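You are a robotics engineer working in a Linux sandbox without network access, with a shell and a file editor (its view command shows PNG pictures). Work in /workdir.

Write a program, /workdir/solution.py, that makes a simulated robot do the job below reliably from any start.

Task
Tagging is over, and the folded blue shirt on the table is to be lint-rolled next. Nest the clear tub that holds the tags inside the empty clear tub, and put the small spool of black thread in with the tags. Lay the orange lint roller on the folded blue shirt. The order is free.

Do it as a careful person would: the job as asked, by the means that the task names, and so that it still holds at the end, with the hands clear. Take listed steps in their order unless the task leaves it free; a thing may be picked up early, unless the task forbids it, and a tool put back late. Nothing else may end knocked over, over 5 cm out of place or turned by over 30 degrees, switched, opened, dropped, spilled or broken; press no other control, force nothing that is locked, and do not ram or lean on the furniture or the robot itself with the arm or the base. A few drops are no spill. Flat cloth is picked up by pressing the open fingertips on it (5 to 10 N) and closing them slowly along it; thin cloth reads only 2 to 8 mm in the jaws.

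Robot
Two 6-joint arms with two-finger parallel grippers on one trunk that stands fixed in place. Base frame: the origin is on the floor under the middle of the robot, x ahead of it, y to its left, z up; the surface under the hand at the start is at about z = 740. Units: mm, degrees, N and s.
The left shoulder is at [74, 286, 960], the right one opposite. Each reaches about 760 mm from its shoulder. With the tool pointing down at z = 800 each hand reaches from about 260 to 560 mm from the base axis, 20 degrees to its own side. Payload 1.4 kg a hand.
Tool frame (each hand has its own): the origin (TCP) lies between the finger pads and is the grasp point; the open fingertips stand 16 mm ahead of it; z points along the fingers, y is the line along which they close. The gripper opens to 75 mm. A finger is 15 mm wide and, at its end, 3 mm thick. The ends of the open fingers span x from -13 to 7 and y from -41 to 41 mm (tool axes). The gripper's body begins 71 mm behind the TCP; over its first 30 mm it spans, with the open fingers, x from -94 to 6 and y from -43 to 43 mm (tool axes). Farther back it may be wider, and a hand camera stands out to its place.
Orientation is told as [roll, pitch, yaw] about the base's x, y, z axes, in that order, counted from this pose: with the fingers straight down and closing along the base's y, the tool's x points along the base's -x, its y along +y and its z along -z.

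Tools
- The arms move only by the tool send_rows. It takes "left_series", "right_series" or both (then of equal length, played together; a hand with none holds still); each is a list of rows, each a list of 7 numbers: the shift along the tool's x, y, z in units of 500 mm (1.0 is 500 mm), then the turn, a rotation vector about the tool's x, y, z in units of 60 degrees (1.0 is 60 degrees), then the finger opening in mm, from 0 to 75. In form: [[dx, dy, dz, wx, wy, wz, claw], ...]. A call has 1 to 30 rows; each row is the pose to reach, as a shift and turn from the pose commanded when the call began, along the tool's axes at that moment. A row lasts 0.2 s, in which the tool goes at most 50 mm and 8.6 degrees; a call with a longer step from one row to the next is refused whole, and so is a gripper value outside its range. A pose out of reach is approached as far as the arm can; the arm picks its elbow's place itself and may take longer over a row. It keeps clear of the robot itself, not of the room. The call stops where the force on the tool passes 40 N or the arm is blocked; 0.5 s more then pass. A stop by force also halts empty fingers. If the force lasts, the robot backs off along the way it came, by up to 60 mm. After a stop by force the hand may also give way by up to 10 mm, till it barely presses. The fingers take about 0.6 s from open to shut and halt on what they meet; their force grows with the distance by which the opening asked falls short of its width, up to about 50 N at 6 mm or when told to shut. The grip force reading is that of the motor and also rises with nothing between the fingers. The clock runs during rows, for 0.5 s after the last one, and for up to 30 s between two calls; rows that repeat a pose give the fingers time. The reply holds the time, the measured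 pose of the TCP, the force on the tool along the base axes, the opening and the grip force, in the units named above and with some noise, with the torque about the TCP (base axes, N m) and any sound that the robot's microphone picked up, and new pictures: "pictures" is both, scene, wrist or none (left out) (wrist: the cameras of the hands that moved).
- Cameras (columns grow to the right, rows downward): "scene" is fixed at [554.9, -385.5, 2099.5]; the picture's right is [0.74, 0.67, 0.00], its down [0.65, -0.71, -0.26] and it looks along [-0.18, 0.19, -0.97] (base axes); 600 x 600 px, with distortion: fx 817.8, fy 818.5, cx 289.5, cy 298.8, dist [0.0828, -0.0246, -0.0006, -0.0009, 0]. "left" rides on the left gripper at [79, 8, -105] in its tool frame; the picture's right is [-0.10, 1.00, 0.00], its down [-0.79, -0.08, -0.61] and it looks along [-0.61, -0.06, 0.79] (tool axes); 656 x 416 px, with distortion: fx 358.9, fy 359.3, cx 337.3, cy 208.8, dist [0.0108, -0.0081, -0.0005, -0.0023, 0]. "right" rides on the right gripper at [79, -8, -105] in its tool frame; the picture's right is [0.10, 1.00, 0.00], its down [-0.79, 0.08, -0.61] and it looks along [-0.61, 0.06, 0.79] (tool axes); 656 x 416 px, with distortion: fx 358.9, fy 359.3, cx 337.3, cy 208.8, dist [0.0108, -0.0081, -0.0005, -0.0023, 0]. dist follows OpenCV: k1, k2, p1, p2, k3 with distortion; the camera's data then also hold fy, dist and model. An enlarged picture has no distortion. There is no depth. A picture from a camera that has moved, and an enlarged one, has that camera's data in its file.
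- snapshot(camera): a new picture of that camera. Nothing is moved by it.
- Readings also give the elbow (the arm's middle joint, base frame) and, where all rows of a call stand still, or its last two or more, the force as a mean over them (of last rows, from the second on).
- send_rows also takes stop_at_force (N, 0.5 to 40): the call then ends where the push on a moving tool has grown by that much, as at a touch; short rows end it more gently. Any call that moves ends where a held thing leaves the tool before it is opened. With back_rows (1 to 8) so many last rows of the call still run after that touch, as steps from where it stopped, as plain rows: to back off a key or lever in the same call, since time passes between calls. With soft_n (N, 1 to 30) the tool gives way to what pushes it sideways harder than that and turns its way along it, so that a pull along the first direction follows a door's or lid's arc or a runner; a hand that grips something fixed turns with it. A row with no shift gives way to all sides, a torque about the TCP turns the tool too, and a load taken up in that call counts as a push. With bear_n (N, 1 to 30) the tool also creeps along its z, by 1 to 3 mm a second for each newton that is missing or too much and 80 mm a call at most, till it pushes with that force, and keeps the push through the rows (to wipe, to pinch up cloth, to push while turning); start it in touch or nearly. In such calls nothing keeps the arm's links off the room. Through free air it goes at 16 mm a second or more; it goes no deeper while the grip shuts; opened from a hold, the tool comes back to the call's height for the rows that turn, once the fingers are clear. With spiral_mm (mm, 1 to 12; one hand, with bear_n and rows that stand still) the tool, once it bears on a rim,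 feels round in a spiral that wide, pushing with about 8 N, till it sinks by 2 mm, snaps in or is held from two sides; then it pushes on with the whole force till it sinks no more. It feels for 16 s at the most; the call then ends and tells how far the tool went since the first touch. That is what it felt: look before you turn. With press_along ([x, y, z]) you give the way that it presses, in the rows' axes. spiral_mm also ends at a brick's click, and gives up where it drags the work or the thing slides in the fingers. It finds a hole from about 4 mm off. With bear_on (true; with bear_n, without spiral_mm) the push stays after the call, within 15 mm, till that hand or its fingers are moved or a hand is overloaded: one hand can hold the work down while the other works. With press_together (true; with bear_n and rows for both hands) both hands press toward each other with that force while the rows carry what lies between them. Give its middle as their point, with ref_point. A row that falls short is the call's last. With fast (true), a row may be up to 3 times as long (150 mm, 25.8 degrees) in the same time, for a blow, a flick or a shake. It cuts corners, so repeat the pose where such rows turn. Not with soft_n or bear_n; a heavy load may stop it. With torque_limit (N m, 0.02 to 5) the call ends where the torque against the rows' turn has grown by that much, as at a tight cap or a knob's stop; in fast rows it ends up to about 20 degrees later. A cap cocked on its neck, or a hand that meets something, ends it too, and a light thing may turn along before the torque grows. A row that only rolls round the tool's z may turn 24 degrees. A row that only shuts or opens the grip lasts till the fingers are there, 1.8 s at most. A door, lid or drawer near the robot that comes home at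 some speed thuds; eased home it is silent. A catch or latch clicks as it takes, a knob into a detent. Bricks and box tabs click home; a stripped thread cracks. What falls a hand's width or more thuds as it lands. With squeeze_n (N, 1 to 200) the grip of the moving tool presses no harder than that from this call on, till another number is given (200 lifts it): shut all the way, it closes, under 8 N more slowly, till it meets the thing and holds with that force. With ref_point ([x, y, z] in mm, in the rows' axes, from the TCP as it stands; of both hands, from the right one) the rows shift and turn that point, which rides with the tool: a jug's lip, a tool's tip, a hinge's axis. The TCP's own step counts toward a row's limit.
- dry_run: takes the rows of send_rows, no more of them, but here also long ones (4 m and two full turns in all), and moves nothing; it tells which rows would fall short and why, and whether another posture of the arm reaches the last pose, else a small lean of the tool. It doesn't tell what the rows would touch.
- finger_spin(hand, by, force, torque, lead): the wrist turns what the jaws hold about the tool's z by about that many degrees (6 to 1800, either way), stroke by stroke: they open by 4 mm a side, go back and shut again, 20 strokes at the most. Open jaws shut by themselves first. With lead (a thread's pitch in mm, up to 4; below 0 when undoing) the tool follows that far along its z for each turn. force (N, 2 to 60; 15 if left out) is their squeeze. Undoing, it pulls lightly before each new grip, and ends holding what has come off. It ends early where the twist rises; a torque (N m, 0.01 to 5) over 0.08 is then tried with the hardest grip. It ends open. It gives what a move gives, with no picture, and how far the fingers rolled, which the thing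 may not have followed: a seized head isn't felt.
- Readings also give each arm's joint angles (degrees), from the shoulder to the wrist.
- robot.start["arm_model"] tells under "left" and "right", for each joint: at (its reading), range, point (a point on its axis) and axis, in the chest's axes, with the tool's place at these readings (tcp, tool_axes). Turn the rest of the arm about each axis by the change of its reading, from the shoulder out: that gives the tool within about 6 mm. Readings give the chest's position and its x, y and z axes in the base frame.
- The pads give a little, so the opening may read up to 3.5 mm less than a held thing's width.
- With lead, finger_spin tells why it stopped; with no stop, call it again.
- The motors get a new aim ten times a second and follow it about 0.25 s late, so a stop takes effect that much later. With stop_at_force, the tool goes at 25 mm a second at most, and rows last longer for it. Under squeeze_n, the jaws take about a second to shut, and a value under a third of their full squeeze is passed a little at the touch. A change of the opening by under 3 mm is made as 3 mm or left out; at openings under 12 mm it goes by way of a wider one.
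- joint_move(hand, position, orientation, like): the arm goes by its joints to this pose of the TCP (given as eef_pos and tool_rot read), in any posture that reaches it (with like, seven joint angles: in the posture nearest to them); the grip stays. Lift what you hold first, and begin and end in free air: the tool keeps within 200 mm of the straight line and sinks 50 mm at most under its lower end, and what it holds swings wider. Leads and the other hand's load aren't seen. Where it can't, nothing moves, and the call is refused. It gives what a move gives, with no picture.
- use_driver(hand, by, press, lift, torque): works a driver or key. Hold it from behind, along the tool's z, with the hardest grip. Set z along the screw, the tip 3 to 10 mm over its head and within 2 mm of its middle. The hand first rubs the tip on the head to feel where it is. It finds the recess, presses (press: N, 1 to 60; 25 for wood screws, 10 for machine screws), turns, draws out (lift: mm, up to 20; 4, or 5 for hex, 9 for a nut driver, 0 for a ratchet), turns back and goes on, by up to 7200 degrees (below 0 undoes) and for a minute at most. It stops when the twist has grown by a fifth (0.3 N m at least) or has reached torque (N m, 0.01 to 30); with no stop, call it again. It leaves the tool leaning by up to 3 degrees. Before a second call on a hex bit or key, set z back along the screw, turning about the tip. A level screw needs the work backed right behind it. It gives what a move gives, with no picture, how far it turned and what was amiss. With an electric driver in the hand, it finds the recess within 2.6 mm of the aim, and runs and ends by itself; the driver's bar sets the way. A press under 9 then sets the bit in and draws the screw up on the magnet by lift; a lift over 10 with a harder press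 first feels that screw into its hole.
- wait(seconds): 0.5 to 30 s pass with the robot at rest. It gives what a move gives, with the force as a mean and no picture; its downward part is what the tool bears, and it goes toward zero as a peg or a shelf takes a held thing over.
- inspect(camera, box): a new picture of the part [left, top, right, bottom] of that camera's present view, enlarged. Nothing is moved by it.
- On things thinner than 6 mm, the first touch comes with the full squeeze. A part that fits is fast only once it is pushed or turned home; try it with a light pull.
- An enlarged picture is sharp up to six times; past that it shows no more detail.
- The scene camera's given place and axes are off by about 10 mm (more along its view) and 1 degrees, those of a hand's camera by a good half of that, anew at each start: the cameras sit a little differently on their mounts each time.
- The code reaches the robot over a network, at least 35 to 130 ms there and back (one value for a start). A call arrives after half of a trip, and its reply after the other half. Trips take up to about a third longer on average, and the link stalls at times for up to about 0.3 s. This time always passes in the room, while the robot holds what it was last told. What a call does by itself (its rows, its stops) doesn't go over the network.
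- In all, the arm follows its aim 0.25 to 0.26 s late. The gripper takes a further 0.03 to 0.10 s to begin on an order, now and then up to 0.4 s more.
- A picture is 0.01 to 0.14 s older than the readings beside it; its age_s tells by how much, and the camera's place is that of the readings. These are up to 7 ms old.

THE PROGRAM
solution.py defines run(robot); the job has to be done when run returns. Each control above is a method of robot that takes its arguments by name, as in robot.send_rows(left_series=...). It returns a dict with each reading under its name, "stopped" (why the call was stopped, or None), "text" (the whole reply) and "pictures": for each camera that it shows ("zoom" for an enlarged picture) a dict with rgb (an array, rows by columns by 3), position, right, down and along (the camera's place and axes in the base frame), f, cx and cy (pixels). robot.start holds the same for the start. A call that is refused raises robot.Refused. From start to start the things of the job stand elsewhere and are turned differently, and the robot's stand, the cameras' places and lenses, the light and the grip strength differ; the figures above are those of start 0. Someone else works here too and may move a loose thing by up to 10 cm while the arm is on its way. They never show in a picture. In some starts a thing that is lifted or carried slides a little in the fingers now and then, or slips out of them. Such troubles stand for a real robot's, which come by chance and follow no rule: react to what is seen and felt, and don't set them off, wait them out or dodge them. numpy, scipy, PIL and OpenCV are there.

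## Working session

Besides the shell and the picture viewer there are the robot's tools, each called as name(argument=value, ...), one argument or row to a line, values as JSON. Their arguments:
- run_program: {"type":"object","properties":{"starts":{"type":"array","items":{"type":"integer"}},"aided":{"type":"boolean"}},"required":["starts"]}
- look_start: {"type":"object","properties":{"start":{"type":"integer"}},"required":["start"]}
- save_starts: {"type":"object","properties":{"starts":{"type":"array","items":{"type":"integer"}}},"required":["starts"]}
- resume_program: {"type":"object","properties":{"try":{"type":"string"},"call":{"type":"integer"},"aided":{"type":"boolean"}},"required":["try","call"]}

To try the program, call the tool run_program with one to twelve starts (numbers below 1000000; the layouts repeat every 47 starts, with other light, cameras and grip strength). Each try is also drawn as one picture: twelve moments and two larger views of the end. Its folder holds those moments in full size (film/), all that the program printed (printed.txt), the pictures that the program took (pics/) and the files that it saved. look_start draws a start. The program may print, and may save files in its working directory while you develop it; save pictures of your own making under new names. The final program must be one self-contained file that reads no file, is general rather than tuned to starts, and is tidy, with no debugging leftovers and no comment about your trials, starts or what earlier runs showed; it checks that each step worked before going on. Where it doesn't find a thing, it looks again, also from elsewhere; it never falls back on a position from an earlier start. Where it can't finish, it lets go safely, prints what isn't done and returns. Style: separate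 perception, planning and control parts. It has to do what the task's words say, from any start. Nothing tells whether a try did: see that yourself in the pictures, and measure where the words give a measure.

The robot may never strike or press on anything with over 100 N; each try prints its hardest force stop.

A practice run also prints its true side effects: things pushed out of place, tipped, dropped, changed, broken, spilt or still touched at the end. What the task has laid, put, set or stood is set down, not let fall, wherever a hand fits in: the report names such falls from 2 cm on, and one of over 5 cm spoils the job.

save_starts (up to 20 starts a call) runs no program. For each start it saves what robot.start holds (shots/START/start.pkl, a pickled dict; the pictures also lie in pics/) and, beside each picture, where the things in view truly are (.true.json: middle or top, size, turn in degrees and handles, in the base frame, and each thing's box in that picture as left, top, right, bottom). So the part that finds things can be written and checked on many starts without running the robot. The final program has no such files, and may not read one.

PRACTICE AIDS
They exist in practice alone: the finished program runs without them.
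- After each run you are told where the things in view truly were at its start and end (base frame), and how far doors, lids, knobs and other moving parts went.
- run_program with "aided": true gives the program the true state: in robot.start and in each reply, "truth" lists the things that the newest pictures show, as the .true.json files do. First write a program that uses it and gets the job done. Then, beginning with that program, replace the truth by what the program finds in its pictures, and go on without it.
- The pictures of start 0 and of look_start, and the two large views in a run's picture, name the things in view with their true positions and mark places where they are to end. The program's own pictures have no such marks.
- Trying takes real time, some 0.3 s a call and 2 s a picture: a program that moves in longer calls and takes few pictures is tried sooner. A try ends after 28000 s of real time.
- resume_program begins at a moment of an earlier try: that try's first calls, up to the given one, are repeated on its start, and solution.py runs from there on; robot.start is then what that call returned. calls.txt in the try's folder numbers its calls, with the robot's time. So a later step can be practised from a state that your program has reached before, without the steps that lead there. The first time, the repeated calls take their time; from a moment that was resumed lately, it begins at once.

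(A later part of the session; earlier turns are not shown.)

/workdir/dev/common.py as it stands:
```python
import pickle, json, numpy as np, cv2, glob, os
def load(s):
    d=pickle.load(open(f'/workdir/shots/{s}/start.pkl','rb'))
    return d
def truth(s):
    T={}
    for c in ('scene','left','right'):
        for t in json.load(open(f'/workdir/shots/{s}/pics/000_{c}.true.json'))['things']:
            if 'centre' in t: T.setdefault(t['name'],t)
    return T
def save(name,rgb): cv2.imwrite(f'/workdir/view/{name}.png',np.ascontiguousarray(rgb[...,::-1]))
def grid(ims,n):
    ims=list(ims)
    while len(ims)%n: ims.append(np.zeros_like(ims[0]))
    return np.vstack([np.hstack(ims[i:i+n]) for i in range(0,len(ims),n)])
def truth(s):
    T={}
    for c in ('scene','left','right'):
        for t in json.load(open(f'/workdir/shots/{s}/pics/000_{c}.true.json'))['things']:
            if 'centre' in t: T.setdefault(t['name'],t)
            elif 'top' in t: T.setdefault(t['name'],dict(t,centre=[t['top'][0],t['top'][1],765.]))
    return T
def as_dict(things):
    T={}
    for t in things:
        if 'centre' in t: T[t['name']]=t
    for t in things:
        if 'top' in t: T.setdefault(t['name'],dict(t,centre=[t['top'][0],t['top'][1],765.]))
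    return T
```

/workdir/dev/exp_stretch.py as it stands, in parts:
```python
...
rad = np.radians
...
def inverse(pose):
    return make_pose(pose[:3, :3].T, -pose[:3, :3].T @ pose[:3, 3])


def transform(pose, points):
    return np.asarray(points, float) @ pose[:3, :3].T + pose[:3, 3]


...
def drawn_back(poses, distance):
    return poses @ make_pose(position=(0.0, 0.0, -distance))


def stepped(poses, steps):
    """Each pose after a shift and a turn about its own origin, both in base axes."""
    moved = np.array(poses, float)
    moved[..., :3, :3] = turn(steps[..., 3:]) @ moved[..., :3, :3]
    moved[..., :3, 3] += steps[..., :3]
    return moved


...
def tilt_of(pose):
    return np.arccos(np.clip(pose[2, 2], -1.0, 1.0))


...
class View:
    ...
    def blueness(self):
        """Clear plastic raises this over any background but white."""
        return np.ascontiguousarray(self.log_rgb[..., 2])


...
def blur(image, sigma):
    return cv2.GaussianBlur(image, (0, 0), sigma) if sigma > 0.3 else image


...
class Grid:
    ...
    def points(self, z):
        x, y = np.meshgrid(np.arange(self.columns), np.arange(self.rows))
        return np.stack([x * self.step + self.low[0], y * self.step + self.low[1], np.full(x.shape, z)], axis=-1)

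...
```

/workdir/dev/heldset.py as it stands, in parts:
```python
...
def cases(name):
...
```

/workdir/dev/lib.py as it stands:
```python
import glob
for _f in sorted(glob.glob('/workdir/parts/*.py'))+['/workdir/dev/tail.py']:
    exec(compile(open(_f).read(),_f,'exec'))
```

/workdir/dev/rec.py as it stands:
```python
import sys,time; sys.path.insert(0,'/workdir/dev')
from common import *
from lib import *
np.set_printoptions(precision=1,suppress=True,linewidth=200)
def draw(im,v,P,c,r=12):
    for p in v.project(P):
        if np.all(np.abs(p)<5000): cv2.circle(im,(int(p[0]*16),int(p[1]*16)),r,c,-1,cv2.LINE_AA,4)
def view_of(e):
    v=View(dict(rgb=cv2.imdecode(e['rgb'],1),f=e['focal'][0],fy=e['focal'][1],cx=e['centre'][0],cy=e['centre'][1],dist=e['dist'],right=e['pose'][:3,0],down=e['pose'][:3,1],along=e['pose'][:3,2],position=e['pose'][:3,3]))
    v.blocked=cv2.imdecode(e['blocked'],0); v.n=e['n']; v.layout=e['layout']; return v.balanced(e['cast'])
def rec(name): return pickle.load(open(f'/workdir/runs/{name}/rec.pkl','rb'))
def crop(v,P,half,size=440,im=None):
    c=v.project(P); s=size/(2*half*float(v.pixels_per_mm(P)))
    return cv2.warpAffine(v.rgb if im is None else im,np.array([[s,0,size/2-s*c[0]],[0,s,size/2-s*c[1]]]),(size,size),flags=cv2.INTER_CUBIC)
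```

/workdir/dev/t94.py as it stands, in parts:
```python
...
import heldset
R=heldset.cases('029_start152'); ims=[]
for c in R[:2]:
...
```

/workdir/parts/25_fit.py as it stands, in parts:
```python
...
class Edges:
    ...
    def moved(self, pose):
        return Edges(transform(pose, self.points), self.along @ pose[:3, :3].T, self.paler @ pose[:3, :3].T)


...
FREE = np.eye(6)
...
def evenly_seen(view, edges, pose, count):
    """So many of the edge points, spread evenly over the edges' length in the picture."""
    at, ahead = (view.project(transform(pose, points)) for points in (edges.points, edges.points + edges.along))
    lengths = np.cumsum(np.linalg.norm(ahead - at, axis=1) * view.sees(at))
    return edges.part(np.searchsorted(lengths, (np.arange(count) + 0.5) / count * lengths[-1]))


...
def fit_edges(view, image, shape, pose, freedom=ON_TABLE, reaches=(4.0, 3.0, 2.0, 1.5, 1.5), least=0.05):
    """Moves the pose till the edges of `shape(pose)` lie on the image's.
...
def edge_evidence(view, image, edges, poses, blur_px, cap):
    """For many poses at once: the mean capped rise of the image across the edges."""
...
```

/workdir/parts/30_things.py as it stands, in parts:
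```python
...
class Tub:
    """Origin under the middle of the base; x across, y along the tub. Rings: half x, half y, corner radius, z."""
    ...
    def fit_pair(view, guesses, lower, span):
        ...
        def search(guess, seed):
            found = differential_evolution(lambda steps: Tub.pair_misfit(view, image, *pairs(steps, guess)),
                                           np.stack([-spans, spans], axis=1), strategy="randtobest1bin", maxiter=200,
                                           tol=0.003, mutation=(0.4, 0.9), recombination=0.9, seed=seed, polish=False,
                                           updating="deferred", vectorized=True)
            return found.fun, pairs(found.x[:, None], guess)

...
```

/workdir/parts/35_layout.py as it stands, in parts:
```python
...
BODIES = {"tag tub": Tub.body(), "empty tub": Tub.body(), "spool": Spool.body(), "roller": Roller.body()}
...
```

View /workdir/view/a.png

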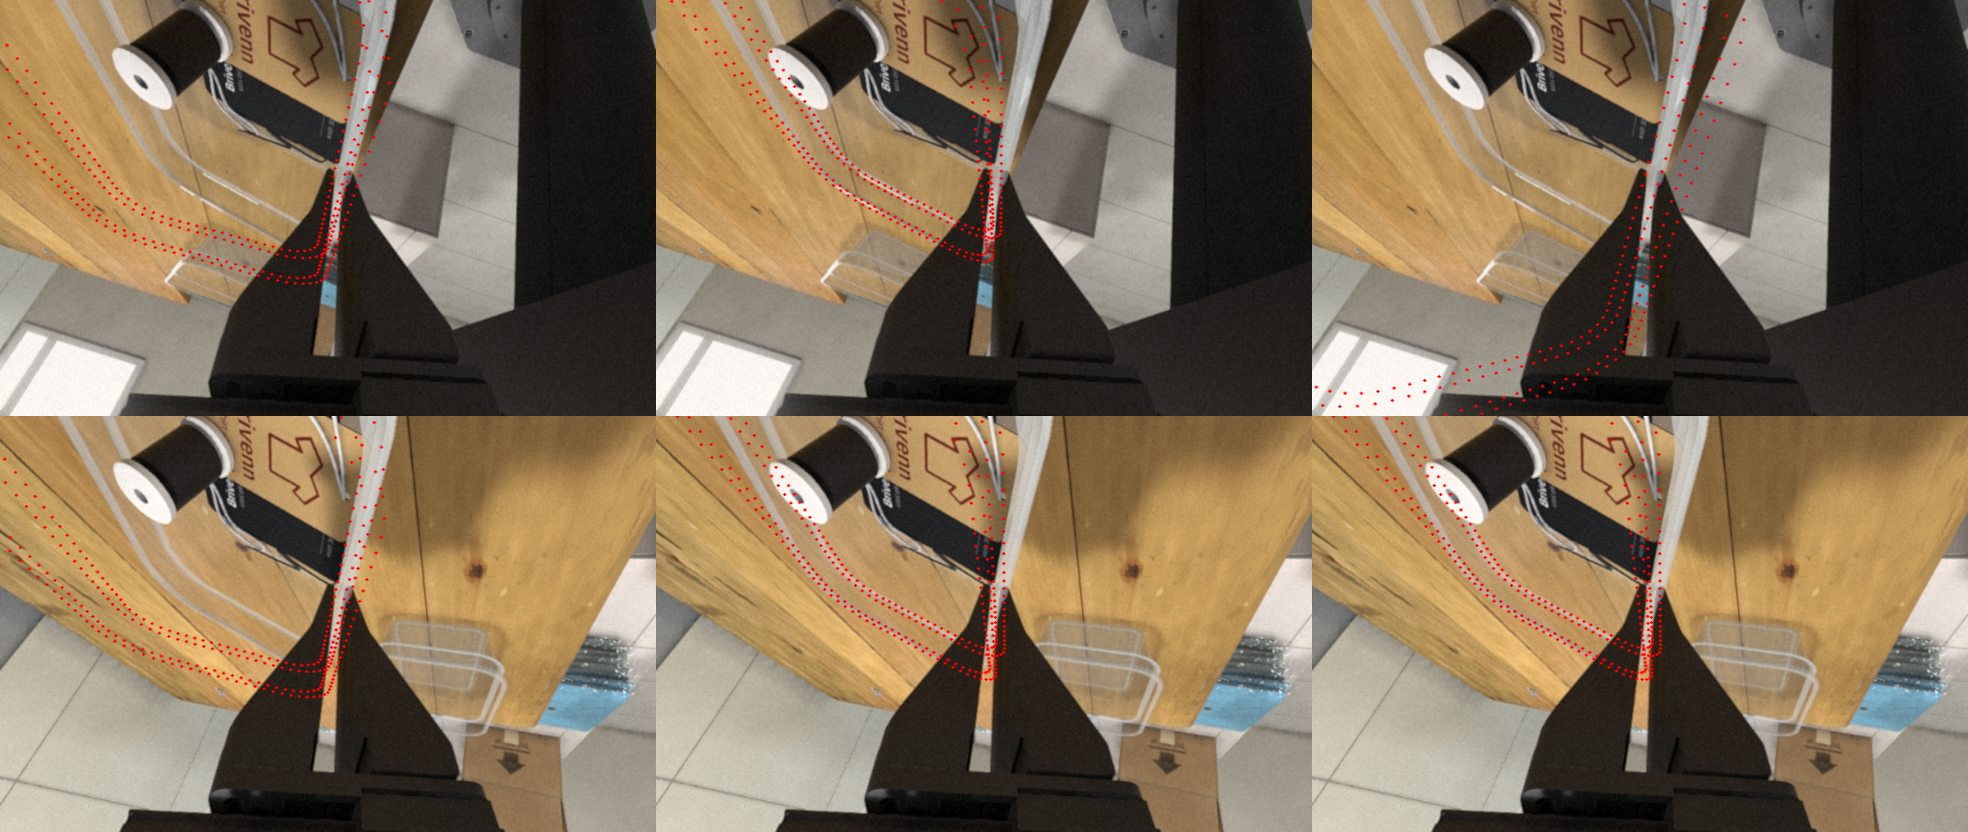

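```bash
cd /workdir; cat > dev/t95.py <<'E'
from rec import *
import heldset
R=heldset.cases('029_start152'); ims=[]
for c in R[:2]:
    v=view_of(c['e']); tool=c['tool']
    pose=tool@inverse(c['grasp']); pinch=drawn_back(tool,-10.); inp=inverse(pinch)@pose
    edges=evenly_seen(v,Tub.DENSE_EDGES.moved(inp),pinch,150); image=v.blueness()
    def f(s):
        s=s.T; st=np.hstack([s[:,:3],rad(s[:,3:])])
        return -edge_evidence(v,image,edges,pinch@stepped(np.tile(np.eye(4),(len(s),1,1)),st),2.5,.12)
    for seed in range(3):
        sp=np.array([10,6,14,45,35,15.])
        r=differential_evolution(f,np.stack([-sp,sp],1),popsize=40,maxiter=150,seed=seed,polish=False,updating='deferred',vectorized=True,tol=.003)
        p=pinch@stepped(np.eye(4),np.r_[r.x[:3],rad(r.x[3:])])
        fit=fit_edges(v,blur(image,.7),lambda _:edges,p,FREE,(2.,1.5,1.5))
        P=fit.pose@inp
        print(c['n'],r.x,round(r.fun,2),round(fit.share,2),'tilt',np.degrees(tilt_of(P)).round(1),'low',transform(P,BODIES['tag tub'])[:,2].min().round(),transform(pose,BODIES['tag tub'])[:,2].min().round(),'tip in tub',transform(inverse(P)@tool,np.array([0,0,16.])),transform(c['grasp'],np.array([0,0,16.])))
        im=v.rgb.copy(); draw(im,v,transform(P,Tub.DENSE_EDGES.points[::4]),(255,0,0),14); ims.append(im)
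save('a',grid(ims,3))
E
cd dev; python3 t95.py; cat ../runs/029_start152/calls.txt | sed -n 55,70p | cut -c1-200
```

```text
67 [ -8.   -0.1  -9.3  44.7 -32.8   7.3] -0.67 0.57 tilt 50.1 low 765.0 772.0 tip in tub [-62.8  -6.4  23.6] [-56.7   4.2  35.4]
67 [ -7.6  -0.5 -10.   41.8 -34.9   8.8] -0.67 0.63 tilt 50.0 low 762.0 772.0 tip in tub [-62.7  -4.4  22.8] [-56.7   4.2  35.4]
67 [ -8.1  -0.   -9.1  44.7 -32.7   7.1] -0.67 0.57 tilt 50.0 low 765.0 772.0 tip in tub [-62.7  -6.3  23.7] [-56.7   4.2  35.4]
72 [  5.1   3.4   7.6 -13.1  -0.7   7.6] -0.91 0.76 tilt 16.2 low 788.0 820.0 tip in tub [-55.9   7.6  42.3] [-56.7   4.2  35.4]
72 [  5.1   3.4   8.2 -12.8  -0.7   7.6] -0.91 0.75 tilt 16.1 low 787.0 820.0 tip in tub [-56.    7.4  42.6] [-56.7   4.2  35.4]
72 [  5.3   3.5   7.3 -13.2  -0.6   7.5] -0.91 0.75 tilt 16.3 low 788.0 820.0 tip in tub [-55.8   7.8  42.2] [-56.7   4.2  35.4]
55 79.6 s snapshot
56 80.1 s dry_run
57 81.3 s send_rows
58 82.3 s wait
59 82.4 s snapshot
60 86.1 s send_rows
61 87.2 s send_rows
62 88.7 s send_rows
63 89.7 s send_rows
64 92.0 s send_rows
65 93.9 s send_rows
66 95.0 s wait
67 95.0 s snapshot
68 100.9 s send_rows
69 101.1 s dry_run
70 103.3 s send_rows
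```

View /workdir/view/a.png

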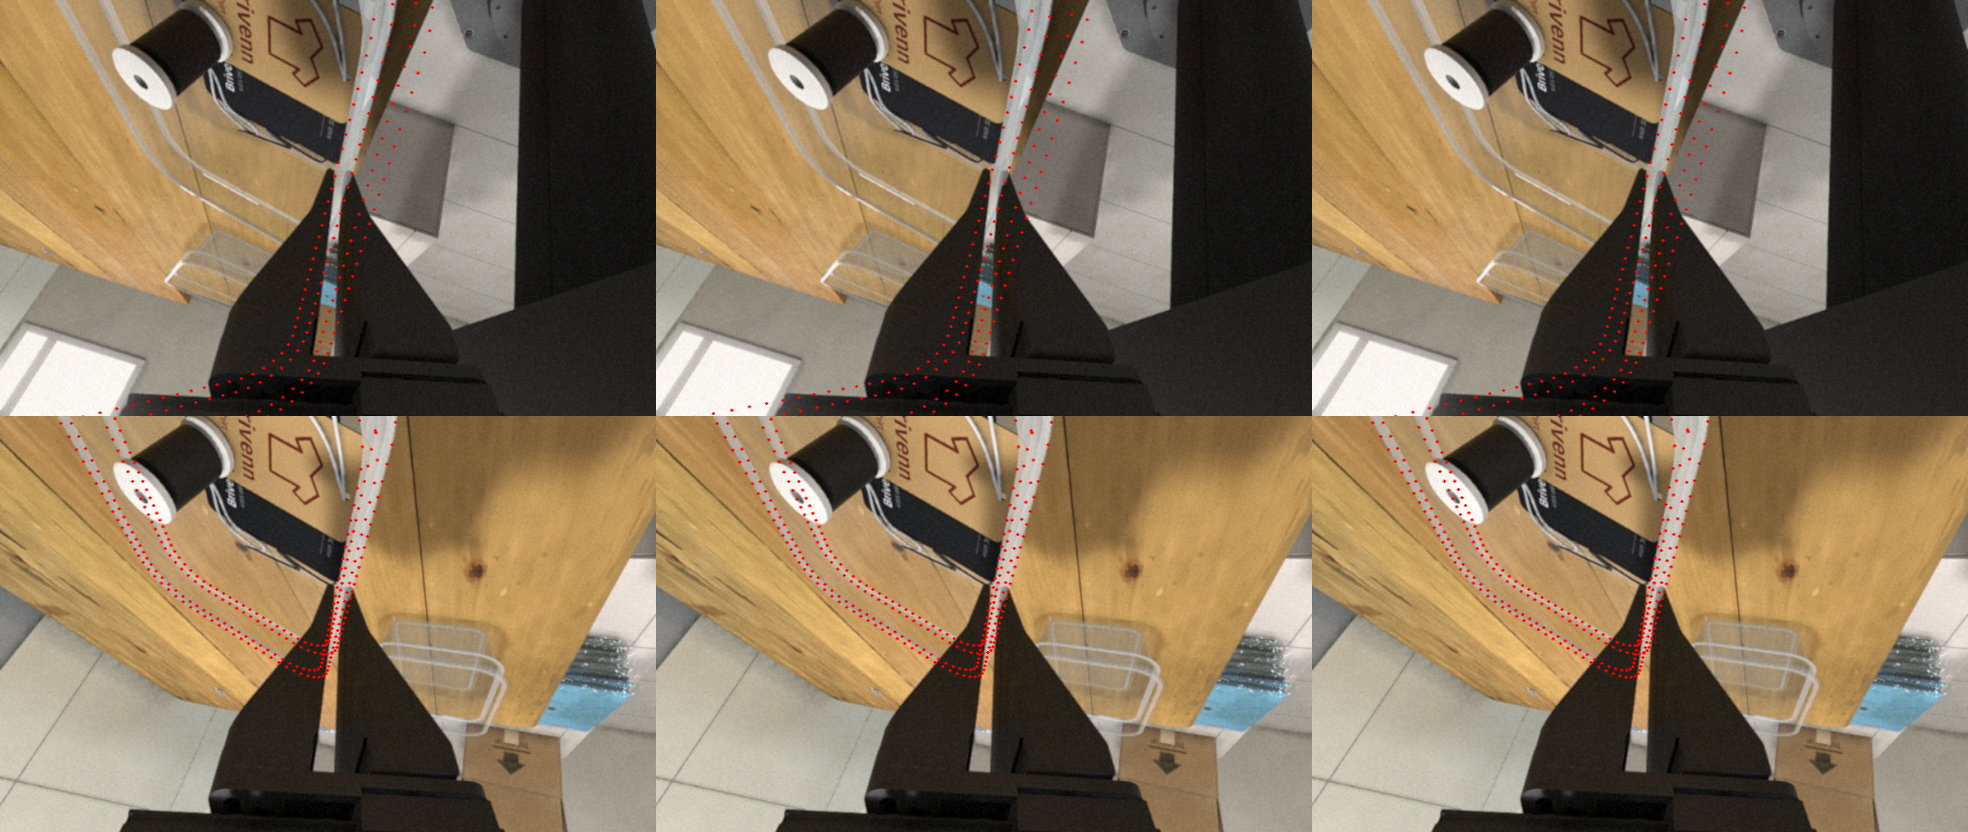

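```bash
cd /workdir; cat parts/28_hand.py; cat parts/60_arm.py; sed -n 1,134p parts/00_head.py | grep -n "def \|^[A-Z_]* =" 
```

```text
# ======================================================================================
# Perception: the hand in its own camera
# ======================================================================================

# A finger, in tool axes: its back as (thickness, z) at x = 7, and the far edge of its pad as (x, z).
FINGER_BACK = np.array([[1.8, 15.0], [2.8, 10.0], [4.2, 3.0], [5.6, -5.0], [8.0, -13.0], [12.0, -23.0],
                        [16.5, -35.0], [20.5, -45.0], [22.7, -51.0], [23.0, -57.0]])
FINGER_PAD = np.array([[5.0, 17.0], [-5.0, 16.7], [-8.5, 15.3], [-18.0, 3.5], [-25.5, -9.0], [-32.0, -20.0],
                       [-37.0, -31.0]])
WIDE_OPEN = 75.0


def finger_lines(gap, side):
    back = np.stack([np.full(len(FINGER_BACK), 7.0), side * (gap / 2 + FINGER_BACK[:, 0]), FINGER_BACK[:, 1]], axis=1)
    pad = np.stack([FINGER_PAD[:, 0], np.full(len(FINGER_PAD), side * gap / 2), FINGER_PAD[:, 1]], axis=1)
    return back, pad


def line_edges(corners, paler, spacing):
    parts = []
    for start, end in zip(corners[:-1], corners[1:]):
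        count = max(1, int(round(np.linalg.norm(end - start) / spacing)))
        points = start + (np.arange(count)[:, None] + 0.5) / count * (end - start)
        parts.append(Edges(points, np.tile(unit(end - start), (count, 1)), np.tile(paler, (count, 1))))
    return Edges.join(parts)


def open_finger_edges():
    parts = []
    for side in (-1, 1):
        back, pad = finger_lines(WIDE_OPEN, side)
        parts += [line_edges(back[:-1], [0.0, side, 0.0], 1.5), line_edges(pad[:-1], [0.0, -side, 0.0], 1.5)]
    return Edges.join(parts)


def find_open_fingers(view, told_tool):
    """Where the tool truly is, for the view's pose, as its open fingers show."""
    edges, image = open_finger_edges(), view.redness()
    along = view.pose[:3, :3]
    poses = poses_around(told_tool, lattice((14, 1.0), (14, 1.0), (22, 2.0)) @ along.T)
    best = poses[np.argmax(edge_evidence(view, image, edges.part(np.s_[::3]), poses, 2.5, 0.5))]
    return fit_edges(view, blur(image, 0.7), lambda _: edges, best, FREE[:, :3], (2.0, 1.5, 1.0, 1.0), 0.12)


def fill_hull(view, mask, points):
    local = transform(inverse(view.pose), points)
    pixels = view.pixels(local[local[:, 2] > 15.0])
    if len(pixels) >= 3:
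        cv2.fillConvexPoly(mask, cv2.convexHull(np.rint(pixels).astype(np.int32)), 1)


def block_body(view, points):
    """Marks what a body with these corner points hides."""
    mask = np.zeros_like(view.blocked)
    fill_hull(view, mask, points)
    view.blocked |= cv2.dilate(mask, disc(5))


def block_fingers(view, tool, gap):
    """Marks what the fingers and the gripper's body hide."""
    mask = np.zeros_like(view.blocked)
    for side in (-1, 1):
        back, pad = finger_lines(gap, side)
        pad = np.vstack([pad, [[-60.0, side * gap / 2, -60.0]]])
        for top, bottom in ((18.0, -5.1), (4.0, -23.1), (-8.0, -61.0)):
            part = np.vstack([back, pad, back * [1, 0, 1] + [0, side * gap / 2, 0]])
            fill_hull(view, mask, transform(tool, part[(part[:, 2] <= top) & (part[:, 2] >= bottom)]))
    body = [(x, y, z) for x in (7.0, -90.0) for y in (-gap / 2 - 24, gap / 2 + 24) for z in (-58.0, -80.0)]
    fill_hull(view, mask, transform(tool, body))
    fill_hull(view, mask, transform(tool, [(x, y, z) for x in (7.0, -90.0) for y in (-45, 45) for z in (-58.0, -80.0)]))
    view.blocked |= cv2.dilate(mask, disc(5))



# ======================================================================================
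# Control: one arm with its gripper and camera
# ======================================================================================

class Trouble(Exception):
    """A step can't go on as it was planned."""


class Arm:
    """Moves the tool to true poses on the table map, and takes located pictures."""

    FRICTION_LAG = rad([0.15, 0.65, 0.4, 0.3, 0.28, 0.3])
    CREEP = rad(5.0)        # per second: how fast the elbow takes up a change in its error

    def __init__(self, robot, hand, calibration):
        self.robot, self.hand, self.calibration = robot, hand, calibration
        self.kinematics = calibration.kinematics[hand]
        self.side = 1.0 if hand == "left" else -1.0
        self.reply = robot.start
        self.commanded = self.read()
        self.opening, self.parked = WIDE_OPEN, False
        self.told_mount = inverse(View(robot.start["pictures"][hand]).read_pose) @ self.read()
        self.mount_shifts, self.reads, self.cameras, self.cast = [], [], [], None

    def read(self):
        return read_tool_pose(self.reply, self.hand)

    def pose(self):
        return self.calibration.true_pose(self.hand, self.read())

    def gap(self):
        return self.reply[self.hand + "_finger_gap"]

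    def mount(self):
        """The tool's pose in the camera's axes."""
        return shifted(self.told_mount, np.median(self.mount_shifts, axis=0) if self.mount_shifts else 0.0)

    def is_calibrated(self):
        return self.hand in self.calibration.seen

    def _swing(self, read):
        angles = Rotation.from_matrix(read[:3, :3] @ FINGERS_DOWN).as_euler("xyz", degrees=True)
        try:
            self.reply = self.robot.joint_move(hand=self.hand, position=read[:3, 3].tolist(),
                                               orientation=angles.tolist(), like=self.kinematics.readings(read))
        except self.robot.Refused as refusal:
            note("refused", read[:3, 3], str(refusal))
            return False
        self.commanded, self.parked = self.read() if self.reply["stopped"] else read, False
        return not self.reply["stopped"]

    def _swing_to_reading(self, read):
        """Goes by the joints, through free air; where the robot finds no direct way, by way of a middle pose."""
        middle = tool_pose(np.array([330.0, self.side * 300.0, 970.0]))
        if not (self._swing(read) or (self._swing(middle) and self._swing(read))):
            raise Trouble(f"the {self.hand} arm finds no way to its next pose")

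    def swing_to(self, pose):
        """Swings there, and gives the elbow the time that it may need to creep into place."""
        reads = np.array([self.read(), self.calibration.read_poses(self.hand, pose)[0]])
        self._swing_to_reading(reads[1])
        self.reply = self.robot.wait(seconds=0.5 + float(np.ptp(self.kinematics.elbow_turns(reads, 30.0))) / self.CREEP)

    def park(self):
        """Takes the hand to the robot's side, out of the scene camera's way."""
        if not self.parked:
            self._swing_to_reading(tool_pose(np.array([160.0, self.side * 570.0, 990.0]), self.side * rad(70)))
            self.parked = True

    def _rows(self, commands):
        steps = inverse(self.commanded) @ np.array(commands)
        rows = [[*(step[:3, 3] / 500.0), *(turn_vector(step[:3, :3]) / rad(60)), self.opening] for step in steps]
        return {self.hand + "_series": np.array(rows).tolist()}

    def _send(self, commands, **options):
        for first in range(0, len(commands), 30):
            part = commands[first:first + 30]
            try:
                self.reply = self.robot.send_rows(**self._rows(part), **options)
            except self.robot.Refused as refusal:
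                raise Trouble(f"the {self.hand} arm's move was refused: {refusal}") from refusal
            if self.reply["stopped"] or "out of reach" in self.reply["text"]:
                self.commanded = self.read()
                note(self.reply["text"][-400:])
                raise Trouble(f"the {self.hand} arm stopped: {self.reply['stopped'] or 'out of reach'}")
            self.commanded = part[-1]

    def can_follow(self, waypoints):
        text = self.robot.dry_run(**self._rows(self.calibration.read_poses(self.hand, waypoints)))["text"]
        if "fall short" in text: note(text)
        return "fall short" not in text

    def _path(self, waypoints, step):
        """Readings for the rows along straight legs: `step` mm apart, and closer where the elbow has to creep."""
        path = [self.read()]
        for waypoint in self.calibration.read_poses(self.hand, waypoints):
            path += legs(path[-1], self.kinematics.within_reach(waypoint), step, rad(0.25 * step))
        turns = self.kinematics.elbow_turns(np.array(path), self.calibration.lengthenings(self.hand, np.array(path)))
        counts = 1 + (np.abs(np.diff(turns)) / (0.2 * self.CREEP)).astype(int)
        return path[:1] + [blend(a, b, (k + 1) / count)
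                           for a, b, count in zip(path, path[1:], counts) for k in range(count)]

    def follow(self, waypoints, step):
        """Goes along straight legs, leading each joint by what its friction holds it back."""
        path = self._path(waypoints, step)
        joints, jacobians = self.kinematics.solve([self.commanded] + path)[0], self.kinematics.jacobians(np.array(path))
        lead, commands = joints[0] - joints[1], [self.commanded]
        for pose, jacobian, way in zip(path[1:], jacobians[1:], np.sign(np.diff(joints[1:], axis=0))):
            lead = way * np.clip(way * lead, self.FRICTION_LAG, 2.5 * self.FRICTION_LAG)
            commands += legs(commands[-1], self.kinematics.within_reach(stepped(pose, jacobian @ lead)), 48.0, rad(8.2))
        self._send(commands[1:] + commands[-1:])

    def move_to(self, pose, step, within):
        """Goes straight to the pose and corrects what is left over."""
        for _ in range(3):
            self.follow([pose], step)
            distance, angle = gap_between(self.pose(), pose)
            note("  move", step_between(pose, self.pose())[:3], np.degrees(angle))
            if distance < within and angle < rad(0.6 * within):
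                break

    def lower(self, depth):
        """Goes straight down by that much, or till the hand or its load touches something."""
        self._send(legs(self.commanded, raised(self.commanded, -depth), 5.0, 1.0), stop_at_force=12.0)

    def set_fingers(self, opening, **options):
        self.opening = opening
        self._send([self.commanded], **options)

    def place(self, view, reply, table, hidden):
        """Gives a view, taken at the readings of `reply`, its true pose; where the table shows, the arm learns from it.

        `hidden` holds the points of the bodies that cover the table. Without a `table` nothing is learnt.
        """
        read, gap = view.read_pose @ self.told_mount, reply[self.hand + "_finger_gap"]
        if gap > WIDE_OPEN - 0.5 and len(self.mount_shifts) < 7:
            fit = find_open_fingers(view, read)
            if fit.share > 0.75:
                self.mount_shifts.append((inverse(view.pose) @ fit.pose)[:3, 3] - self.told_mount[:3, 3])
        view.pose = self.calibration.true_pose(self.hand, read) @ inverse(self.mount())
        block_fingers(view, view.pose @ self.mount(), gap)
        cast = colour_cast(view) if self.cast is None else self.cast
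        view.balanced(cast)
        guess = view.pose  # dev
        if table is not None and table.locate(view, self.is_calibrated(), hidden) and self.mount_shifts:
            self.reads, self.cameras, self.cast = self.reads + [read], self.cameras + [view.pose], cast
            self.calibration.learn(self.hand, np.array(self.reads), np.array(self.cameras) @ self.mount())
        seen = view.pose  # dev
        view.pose = self.calibration.true_pose(self.hand, read) @ inverse(self.mount())
        note("look", self.hand, getattr(view, "agreement", None), step_between(guess @ self.mount(), seen @ self.mount())[:3], np.degrees(gap_between(guess, seen)[1]), "left", gap_between(view.pose @ self.mount(), seen @ self.mount())[0], len(self.mount_shifts), view=view, seen=seen)
        return view

    def look(self, table, hidden):
        """A picture from the hand, once that has come to rest."""
        self.reply = self.robot.wait(seconds=0.5)
        return self.place(View(self.robot.snapshot(camera=self.hand)["pictures"][self.hand]), self.reply, table, hidden)
15:TABLE_Z = 740.0
16:HANDS = ("left", "right")
17:THINGS = ("tag tub", "empty tub", "spool", "roller", "shirt")
18:UP = np.array([0.0, 0.0, 1.0])
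19:FINGERS_DOWN = np.diag([-1.0, 1.0, -1.0])
27:def make_pose(rotation=np.eye(3), position=(0.0, 0.0, 0.0)):
34:def turn(vector):
38:def turn_vector(rotation):
42:def flat_pose(x, y, yaw, z=TABLE_Z):
46:def inverse(pose):
50:def transform(pose, points):
54:def placed(poses, points):
60:def shifted(pose, shift):
64:def raised(pose, height):
68:def drawn_back(poses, distance):
72:def stepped(poses, steps):
80:def step_between(start, end):
84:def angles_to(poses, pose):
88:def yaw_of(pose):
92:def tilt_of(pose):
96:def levelled(pose, z=TABLE_Z):
100:def gap_between(a, b):
106:def is_near(a, b, distance, degrees):
110:def blend(a, b, share):
115:def legs(start, end, longest, widest):
122:def unit(vectors):
127:def wrap(angle, period=2 * np.pi):
131:def read_tool_pose(reply, hand):
```

```bash
cd /workdir; sed -n '/^class Calibration/,$p' parts/40_kin.py; sed -n '/^class TableMap/,$p' parts/20_map.py
```

```text
class Calibration:
    """How the tool's true pose on the table map differs from its reading.

    The difference is a small shift, turn and scale of the map and, for each arm, an offset of each joint, an offset of
    the tool on the wrist, and the sag of the hinges. The arm's errors turn the tool everywhere, but leave its place
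    as read at one pose in the middle of its work. All are learnt from the located pictures; one that disagrees with
    the rest counts little.
    """

    MIDDLE, ARM_MIDDLE = np.array([450.0, 0.0, TABLE_Z]), np.array([380.0, 0.0, TABLE_Z + 20.0])
    NOISE = np.concatenate([[1.0] * 3, rad([0.18] * 3)])
    MAP_SPREAD = np.concatenate([[30.0, 30.0, 1.6], rad([0.6, 0.6, 1.0]), [0.003]])
    ARM_SPREAD = np.concatenate([rad([0.5, 0.8, 0.5, 3.0, 1.4, 2.4]), [1.2, 1.2, 3.3], rad([0.4] * 3),
                                 rad([0.15, 0.05, 0.4]) / 100])

    def __init__(self, kinematics):
        self.kinematics = kinematics
        self.spread = np.concatenate([self.MAP_SPREAD, self.ARM_SPREAD, self.ARM_SPREAD])
        self.expected = self.values = np.zeros(len(self.spread))
        self.seen, self.seen_base = {}, None
        self.at_middle = {hand: arm.jacobians(tool_pose(np.append(arm.base, 0.0) + self.ARM_MIDDLE)[None])[0]
                          for hand, arm in kinematics.items()}

    def anchor(self, base):
        """Takes in where the robot's base frame is seen to be on the map."""
        self.seen_base = base
        self.expected[:6] = step_between(make_pose(position=self.MIDDLE), base @ make_pose(position=self.MIDDLE))
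        self.spread[[0, 1, 5]] = 2.0, 3.0, rad(0.2)

    def _slopes(self, hand, reads):
        slopes, arms = np.zeros((len(reads), 6, len(self.spread))), reads[:, :3, 3] - self.MIDDLE
        slopes[:, :, :6] = np.eye(6)
        slopes[:, :3, 3:6] = np.cross(arms[:, None], np.eye(3))
        slopes[:, :3, 6] = arms
        own = slopes[:, :, len(self.MAP_SPREAD) + len(self.ARM_SPREAD) * HANDS.index(hand):]
        own[:, :, :6] = jacobians = self.kinematics[hand].jacobians(reads)
        own[:, :3, :6] -= self.at_middle[hand][:3]
        own[:, :3, 6:9] = own[:, 3:, 9:12] = reads[:, :3, :3]
        own[:, :, 12:15] = jacobians[:, :, 1:4] * own[:, 2:3, 1:4]
        return slopes

    def lengthenings(self, hand, reads):
        """By how much the arm has to be longer than it reads, for the tool's place to be true in the middle."""
        first = len(self.MAP_SPREAD) + len(self.ARM_SPREAD) * HANDS.index(hand)
        return -unit(self.kinematics[hand].stretch(reads)[0]) @ self.at_middle[hand][:3] @ self.values[first:first + 6]

    def _shortfalls(self, hand, reads):
        """The part of the error that isn't linear: an arm near full stretch comes out shorter than it is meant to."""
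        spans, levers = self.kinematics[hand].stretch(reads)
        wanted = self.lengthenings(hand, reads)
        turns = self.kinematics[hand].elbow_turns(reads, wanted)
        shifts = unit(spans) * (turns * levers - wanted)[:, None] - spans * turns[:, None] ** 2 / 8
        return np.hstack([shifts, 0 * shifts])

    def learn(self, hand, reads, trues):
        """Takes in all poses that this hand's tool has been seen at, with their readings."""
        self.seen[hand] = reads, np.array([step_between(*pair) for pair in zip(reads, trues)])
        slopes = np.concatenate([self._slopes(side, poses) for side, (poses, _) in self.seen.items()])
        slopes, weights = slopes / self.NOISE[:, None], np.ones(len(slopes))
        for _ in range(8):
            errors = np.concatenate([steps - self._shortfalls(side, poses)
                                     for side, (poses, steps) in self.seen.items()]) / self.NOISE
            normal = np.einsum("n,nij,nik->jk", weights, slopes, slopes) + np.diag(self.spread ** -2)
            pull = np.einsum("n,nij,ni->j", weights, slopes, errors) + self.expected / self.spread ** 2
            self.values = np.linalg.solve(normal, pull)
            weights = 1 / (1 + np.mean((errors - slopes @ self.values) ** 2, axis=1) / 3)

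    def true_pose(self, hand, read):
        return stepped(read, (self._slopes(hand, read[None]) @ self.values + self._shortfalls(hand, read[None]))[0])

    def read_poses(self, hand, trues, rounds=3):
        trues = np.asarray(trues).reshape(-1, 4, 4)
        reads = inverse(self.base()) @ trues
        for _ in range(rounds):
            reads = stepped(trues, -self._slopes(hand, reads) @ self.values)
            places = reads[:, :3, 3].copy()
            for _ in range(rounds + 1):
                reads[:, :3, 3] = places - self._shortfalls(hand, reads)[:, :3]
        return reads

    def base(self):
        """The robot's base frame on the map."""
        if self.seen_base is not None:
            return self.seen_base
        rotation = turn(self.values[3:6])
        return make_pose(rotation, self.values[:3] + self.MIDDLE - rotation @ self.MIDDLE)

    def margin(self, hand, poses):
        """The arm's room to its limits, as read and in truth, at true poses of the tool in an array of any shape."""
        arm = self.kinematics[hand]
        as_read, in_truth = arm.margin(self.read_poses(hand, poses, 1)), arm.margin(inverse(self.base()) @ poses)
        return np.minimum(as_read, in_truth + 2.0).reshape(np.shape(poses)[:-2])
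class TableMap:
    """The bare table as the scene camera shows it, laid out flat."""

    LOW, HIGH = np.array([-150.0, -950.0]), np.array([1150.0, 1050.0])
    RANGE = 340.0

    def __init__(self, view, hidden):
        self.grid = Grid(self.LOW, self.HIGH, 1.0)
        scale = view.focal[0] / (view.pose[2, 3] - TABLE_Z)
        layers = np.dstack([blur(view.lightness(), 0.4 * scale), wood_mask(view, hidden).astype(np.float32)])
        layers, seen = self.grid.render(view, layers, TABLE_Z)
        self.lightness = np.ascontiguousarray(layers[..., 0])
        self.wood = seen & (layers[..., 1] > 0.99)

    def _window(self, low, high, step=1):
        low = np.clip(np.floor(low), self.LOW, self.HIGH - 20)
        high = np.clip(np.ceil(high), low + 20, self.HIGH)
        (x0, y0), (x1, y1) = (low - self.LOW).astype(int), (high - self.LOW).astype(int)
        return Grid(low, high, float(step)), np.s_[y0:y1:step, x0:x1:step]

    def _layer(self, low, high, step, fine):
        grid, window = self._window(low, high, step)
        full = np.s_[window[0].start:window[0].stop, window[1].start:window[1].stop]
        wood = self.wood[full]
        lightness = masked_blur(self.lightness[full], wood, 0.5 * (step - 1))[::step, ::step]
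        return grid, grain(lightness, wood[::step, ::step], fine), wood[::step, ::step]

    def _extent(self, view, usable):
        rows, columns = np.nonzero(usable[::8, ::8])
        points = view.on_level(8.0 * np.stack([columns, rows], axis=1), TABLE_Z)[:, :2]
        points = points[np.linalg.norm(points - view.pose[:2, 3], axis=1) < self.RANGE]
        return (points.min(axis=0), points.max(axis=0)) if len(points) > 100 else None

    def _seen_grain(self, view, usable, grid, fine):
        scale = view.focal[0] / (1.25 * (view.pose[2, 3] - TABLE_Z))
        layers = np.dstack([masked_blur(view.lightness(), usable, 0.45 * grid.step * scale),
                            usable.astype(np.float32)])
        layers, seen = grid.render(view, layers, TABLE_Z)
        near = np.linalg.norm(grid.points(0.0)[..., :2] - view.pose[:2, 3], axis=-1) < self.RANGE
        mask = seen & near & (layers[..., 1] > 0.99)
        return grain(layers[..., 0], mask, fine), mask

    def _coarse_steps(self, view, usable, extent, count=3):
        """The likeliest camera steps: those under which most patches of the picture agree with the map."""
        size, reach, step = 24, 58, 2
        pad = (reach + size) * step
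        grid, known, _ = self._layer(extent[0] - pad, extent[1] + pad, step, 0.7)
        seen, mask = self._seen_grain(view, usable, grid, 0.7)
        padded = np.pad(known, reach)
        centres, scores = [], []
        for row, column in itertools.product(range(0, grid.rows - size, 18), range(0, grid.columns - size, 18)):
            patch = np.s_[row:row + size, column:column + size]
            if mask[patch].mean() > 0.45:
                around = padded[row:row + size + 2 * reach, column:column + size + 2 * reach]
                scores.append(cv2.matchTemplate(around, seen[patch], cv2.TM_CCORR) / size ** 2)
                centres.append([*grid.place([column + size / 2, row + size / 2]), TABLE_Z])
        if len(centres) < 5:
            return []
        scores = [np.maximum(cv2.dilate(score, disc(1)), 0.0) ** 2 for score in scores]
        flow = table_flow(np.array(centres), view.pose[:3, 3]) / step
        common = flow.mean(axis=0)
        half, angles, found = 42, rad(np.arange(-8.0, 8.1, 2.0)), []
        for bend in itertools.product((-14.0, 0.0, 14.0), angles, angles, rad(np.arange(-9.0, 9.1, 1.5))):
            offsets = np.rint((flow - common)[:, :, 2:] @ bend).astype(int).clip(half - reach, reach - half)
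            total = sum(score[reach + dy - half:reach + dy + half + 1, reach + dx - half:reach + dx + half + 1]
                        for score, (dx, dy) in zip(scores, offsets))
            _, best, _, peak = cv2.minMaxLoc(total)
            found.append((best, np.array(peak) - half, np.array(bend)))
        steps, peaks = [], []
        for _, peak, bend in sorted(found, key=lambda item: -item[0]):
            if len(steps) < count and all(np.linalg.norm(peak - other) > 4 for other in peaks):
                peaks.append(peak)
                steps.append(np.concatenate([(peak - common[:, 2:] @ bend) * step, bend]))
        return steps

    def _align(self, view, usable, extent, stages):
        """Moves the view's pose till its grain lies on the map's; gives their agreement."""
        agreement = 0.0
        for step, fine, rounds in stages:
            grid, known, wood = self._layer(extent[0] - 40, extent[1] + 40, step, fine)
            slope = np.dstack(np.gradient(known, step)[::-1])
            inner = cv2.erode(wood.astype(np.uint8), disc(2)) > 0
            points = grid.points(TABLE_Z)
            for _ in range(rounds):
                seen, mask = self._seen_grain(view, usable, grid, fine)
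                both = inner & (cv2.erode(mask.astype(np.uint8), disc(2)) > 0)
                if both.sum() * step ** 2 < 5000:
                    return 0.0
                alike = masked_blur(seen * known, both, 10.0 / step)
                weight = np.clip(alike[both], 0.0, 1.0) + 0.1
                own_slope = np.dstack(np.gradient(seen, step)[::-1])[both]
                flow = table_flow(points[both], view.pose[:3, 3])
                ours, theirs = (np.einsum("ni,nij->nj", part, flow) for part in (own_slope, slope[both]))
                mean = (ours + theirs) / 2
                normal = (mean * weight[:, None]).T @ mean
                change = 1.4 * np.linalg.solve(normal + 1e-6 * np.diag(np.diag(normal)),
                                               (mean * weight[:, None]).T @ (seen - known)[both])
                view.pose = stepped(view.pose, change)
                agreement = float(np.corrcoef(seen[both], known[both])[0, 1])
                if np.abs(flow @ change).mean() < 0.04 * step:
                    break
        return agreement

    def locate(self, view, trusted, hidden):
        """Sets the true pose of a hand camera's view, from its present pose as a guess; tells if that worked."""
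        guess, usable = view.pose, wood_mask(view, hidden)
        extent = self._extent(view, usable)
        if extent is None:
            return False
        rough, exact = [(3, 1.0, 6), (2, 0.8, 8)], [(1, 1.0, 6)]
        tries = [(self._align(view, usable, extent, rough), view.pose)] if trusted else []
        if not tries or tries[0][0] < 0.55:
            view.pose = guess
            for step in self._coarse_steps(view, usable, extent):
                view.pose = stepped(guess, step)
                tries.append((self._align(view, usable, extent, rough), view.pose))
                if tries[-1][0] > 0.55:
                    break
        agreement, view.pose = max(tries, key=lambda item: item[0], default=(0.0, guess))
        self._align(view, usable, extent, exact)
        view.agreement = agreement  # dev
        if agreement > 0.6 or (agreement > 0.4 and trusted and is_near(view.pose, guess, 8.0, 1.5)):
            return True
        view.pose = guess
        return False
```

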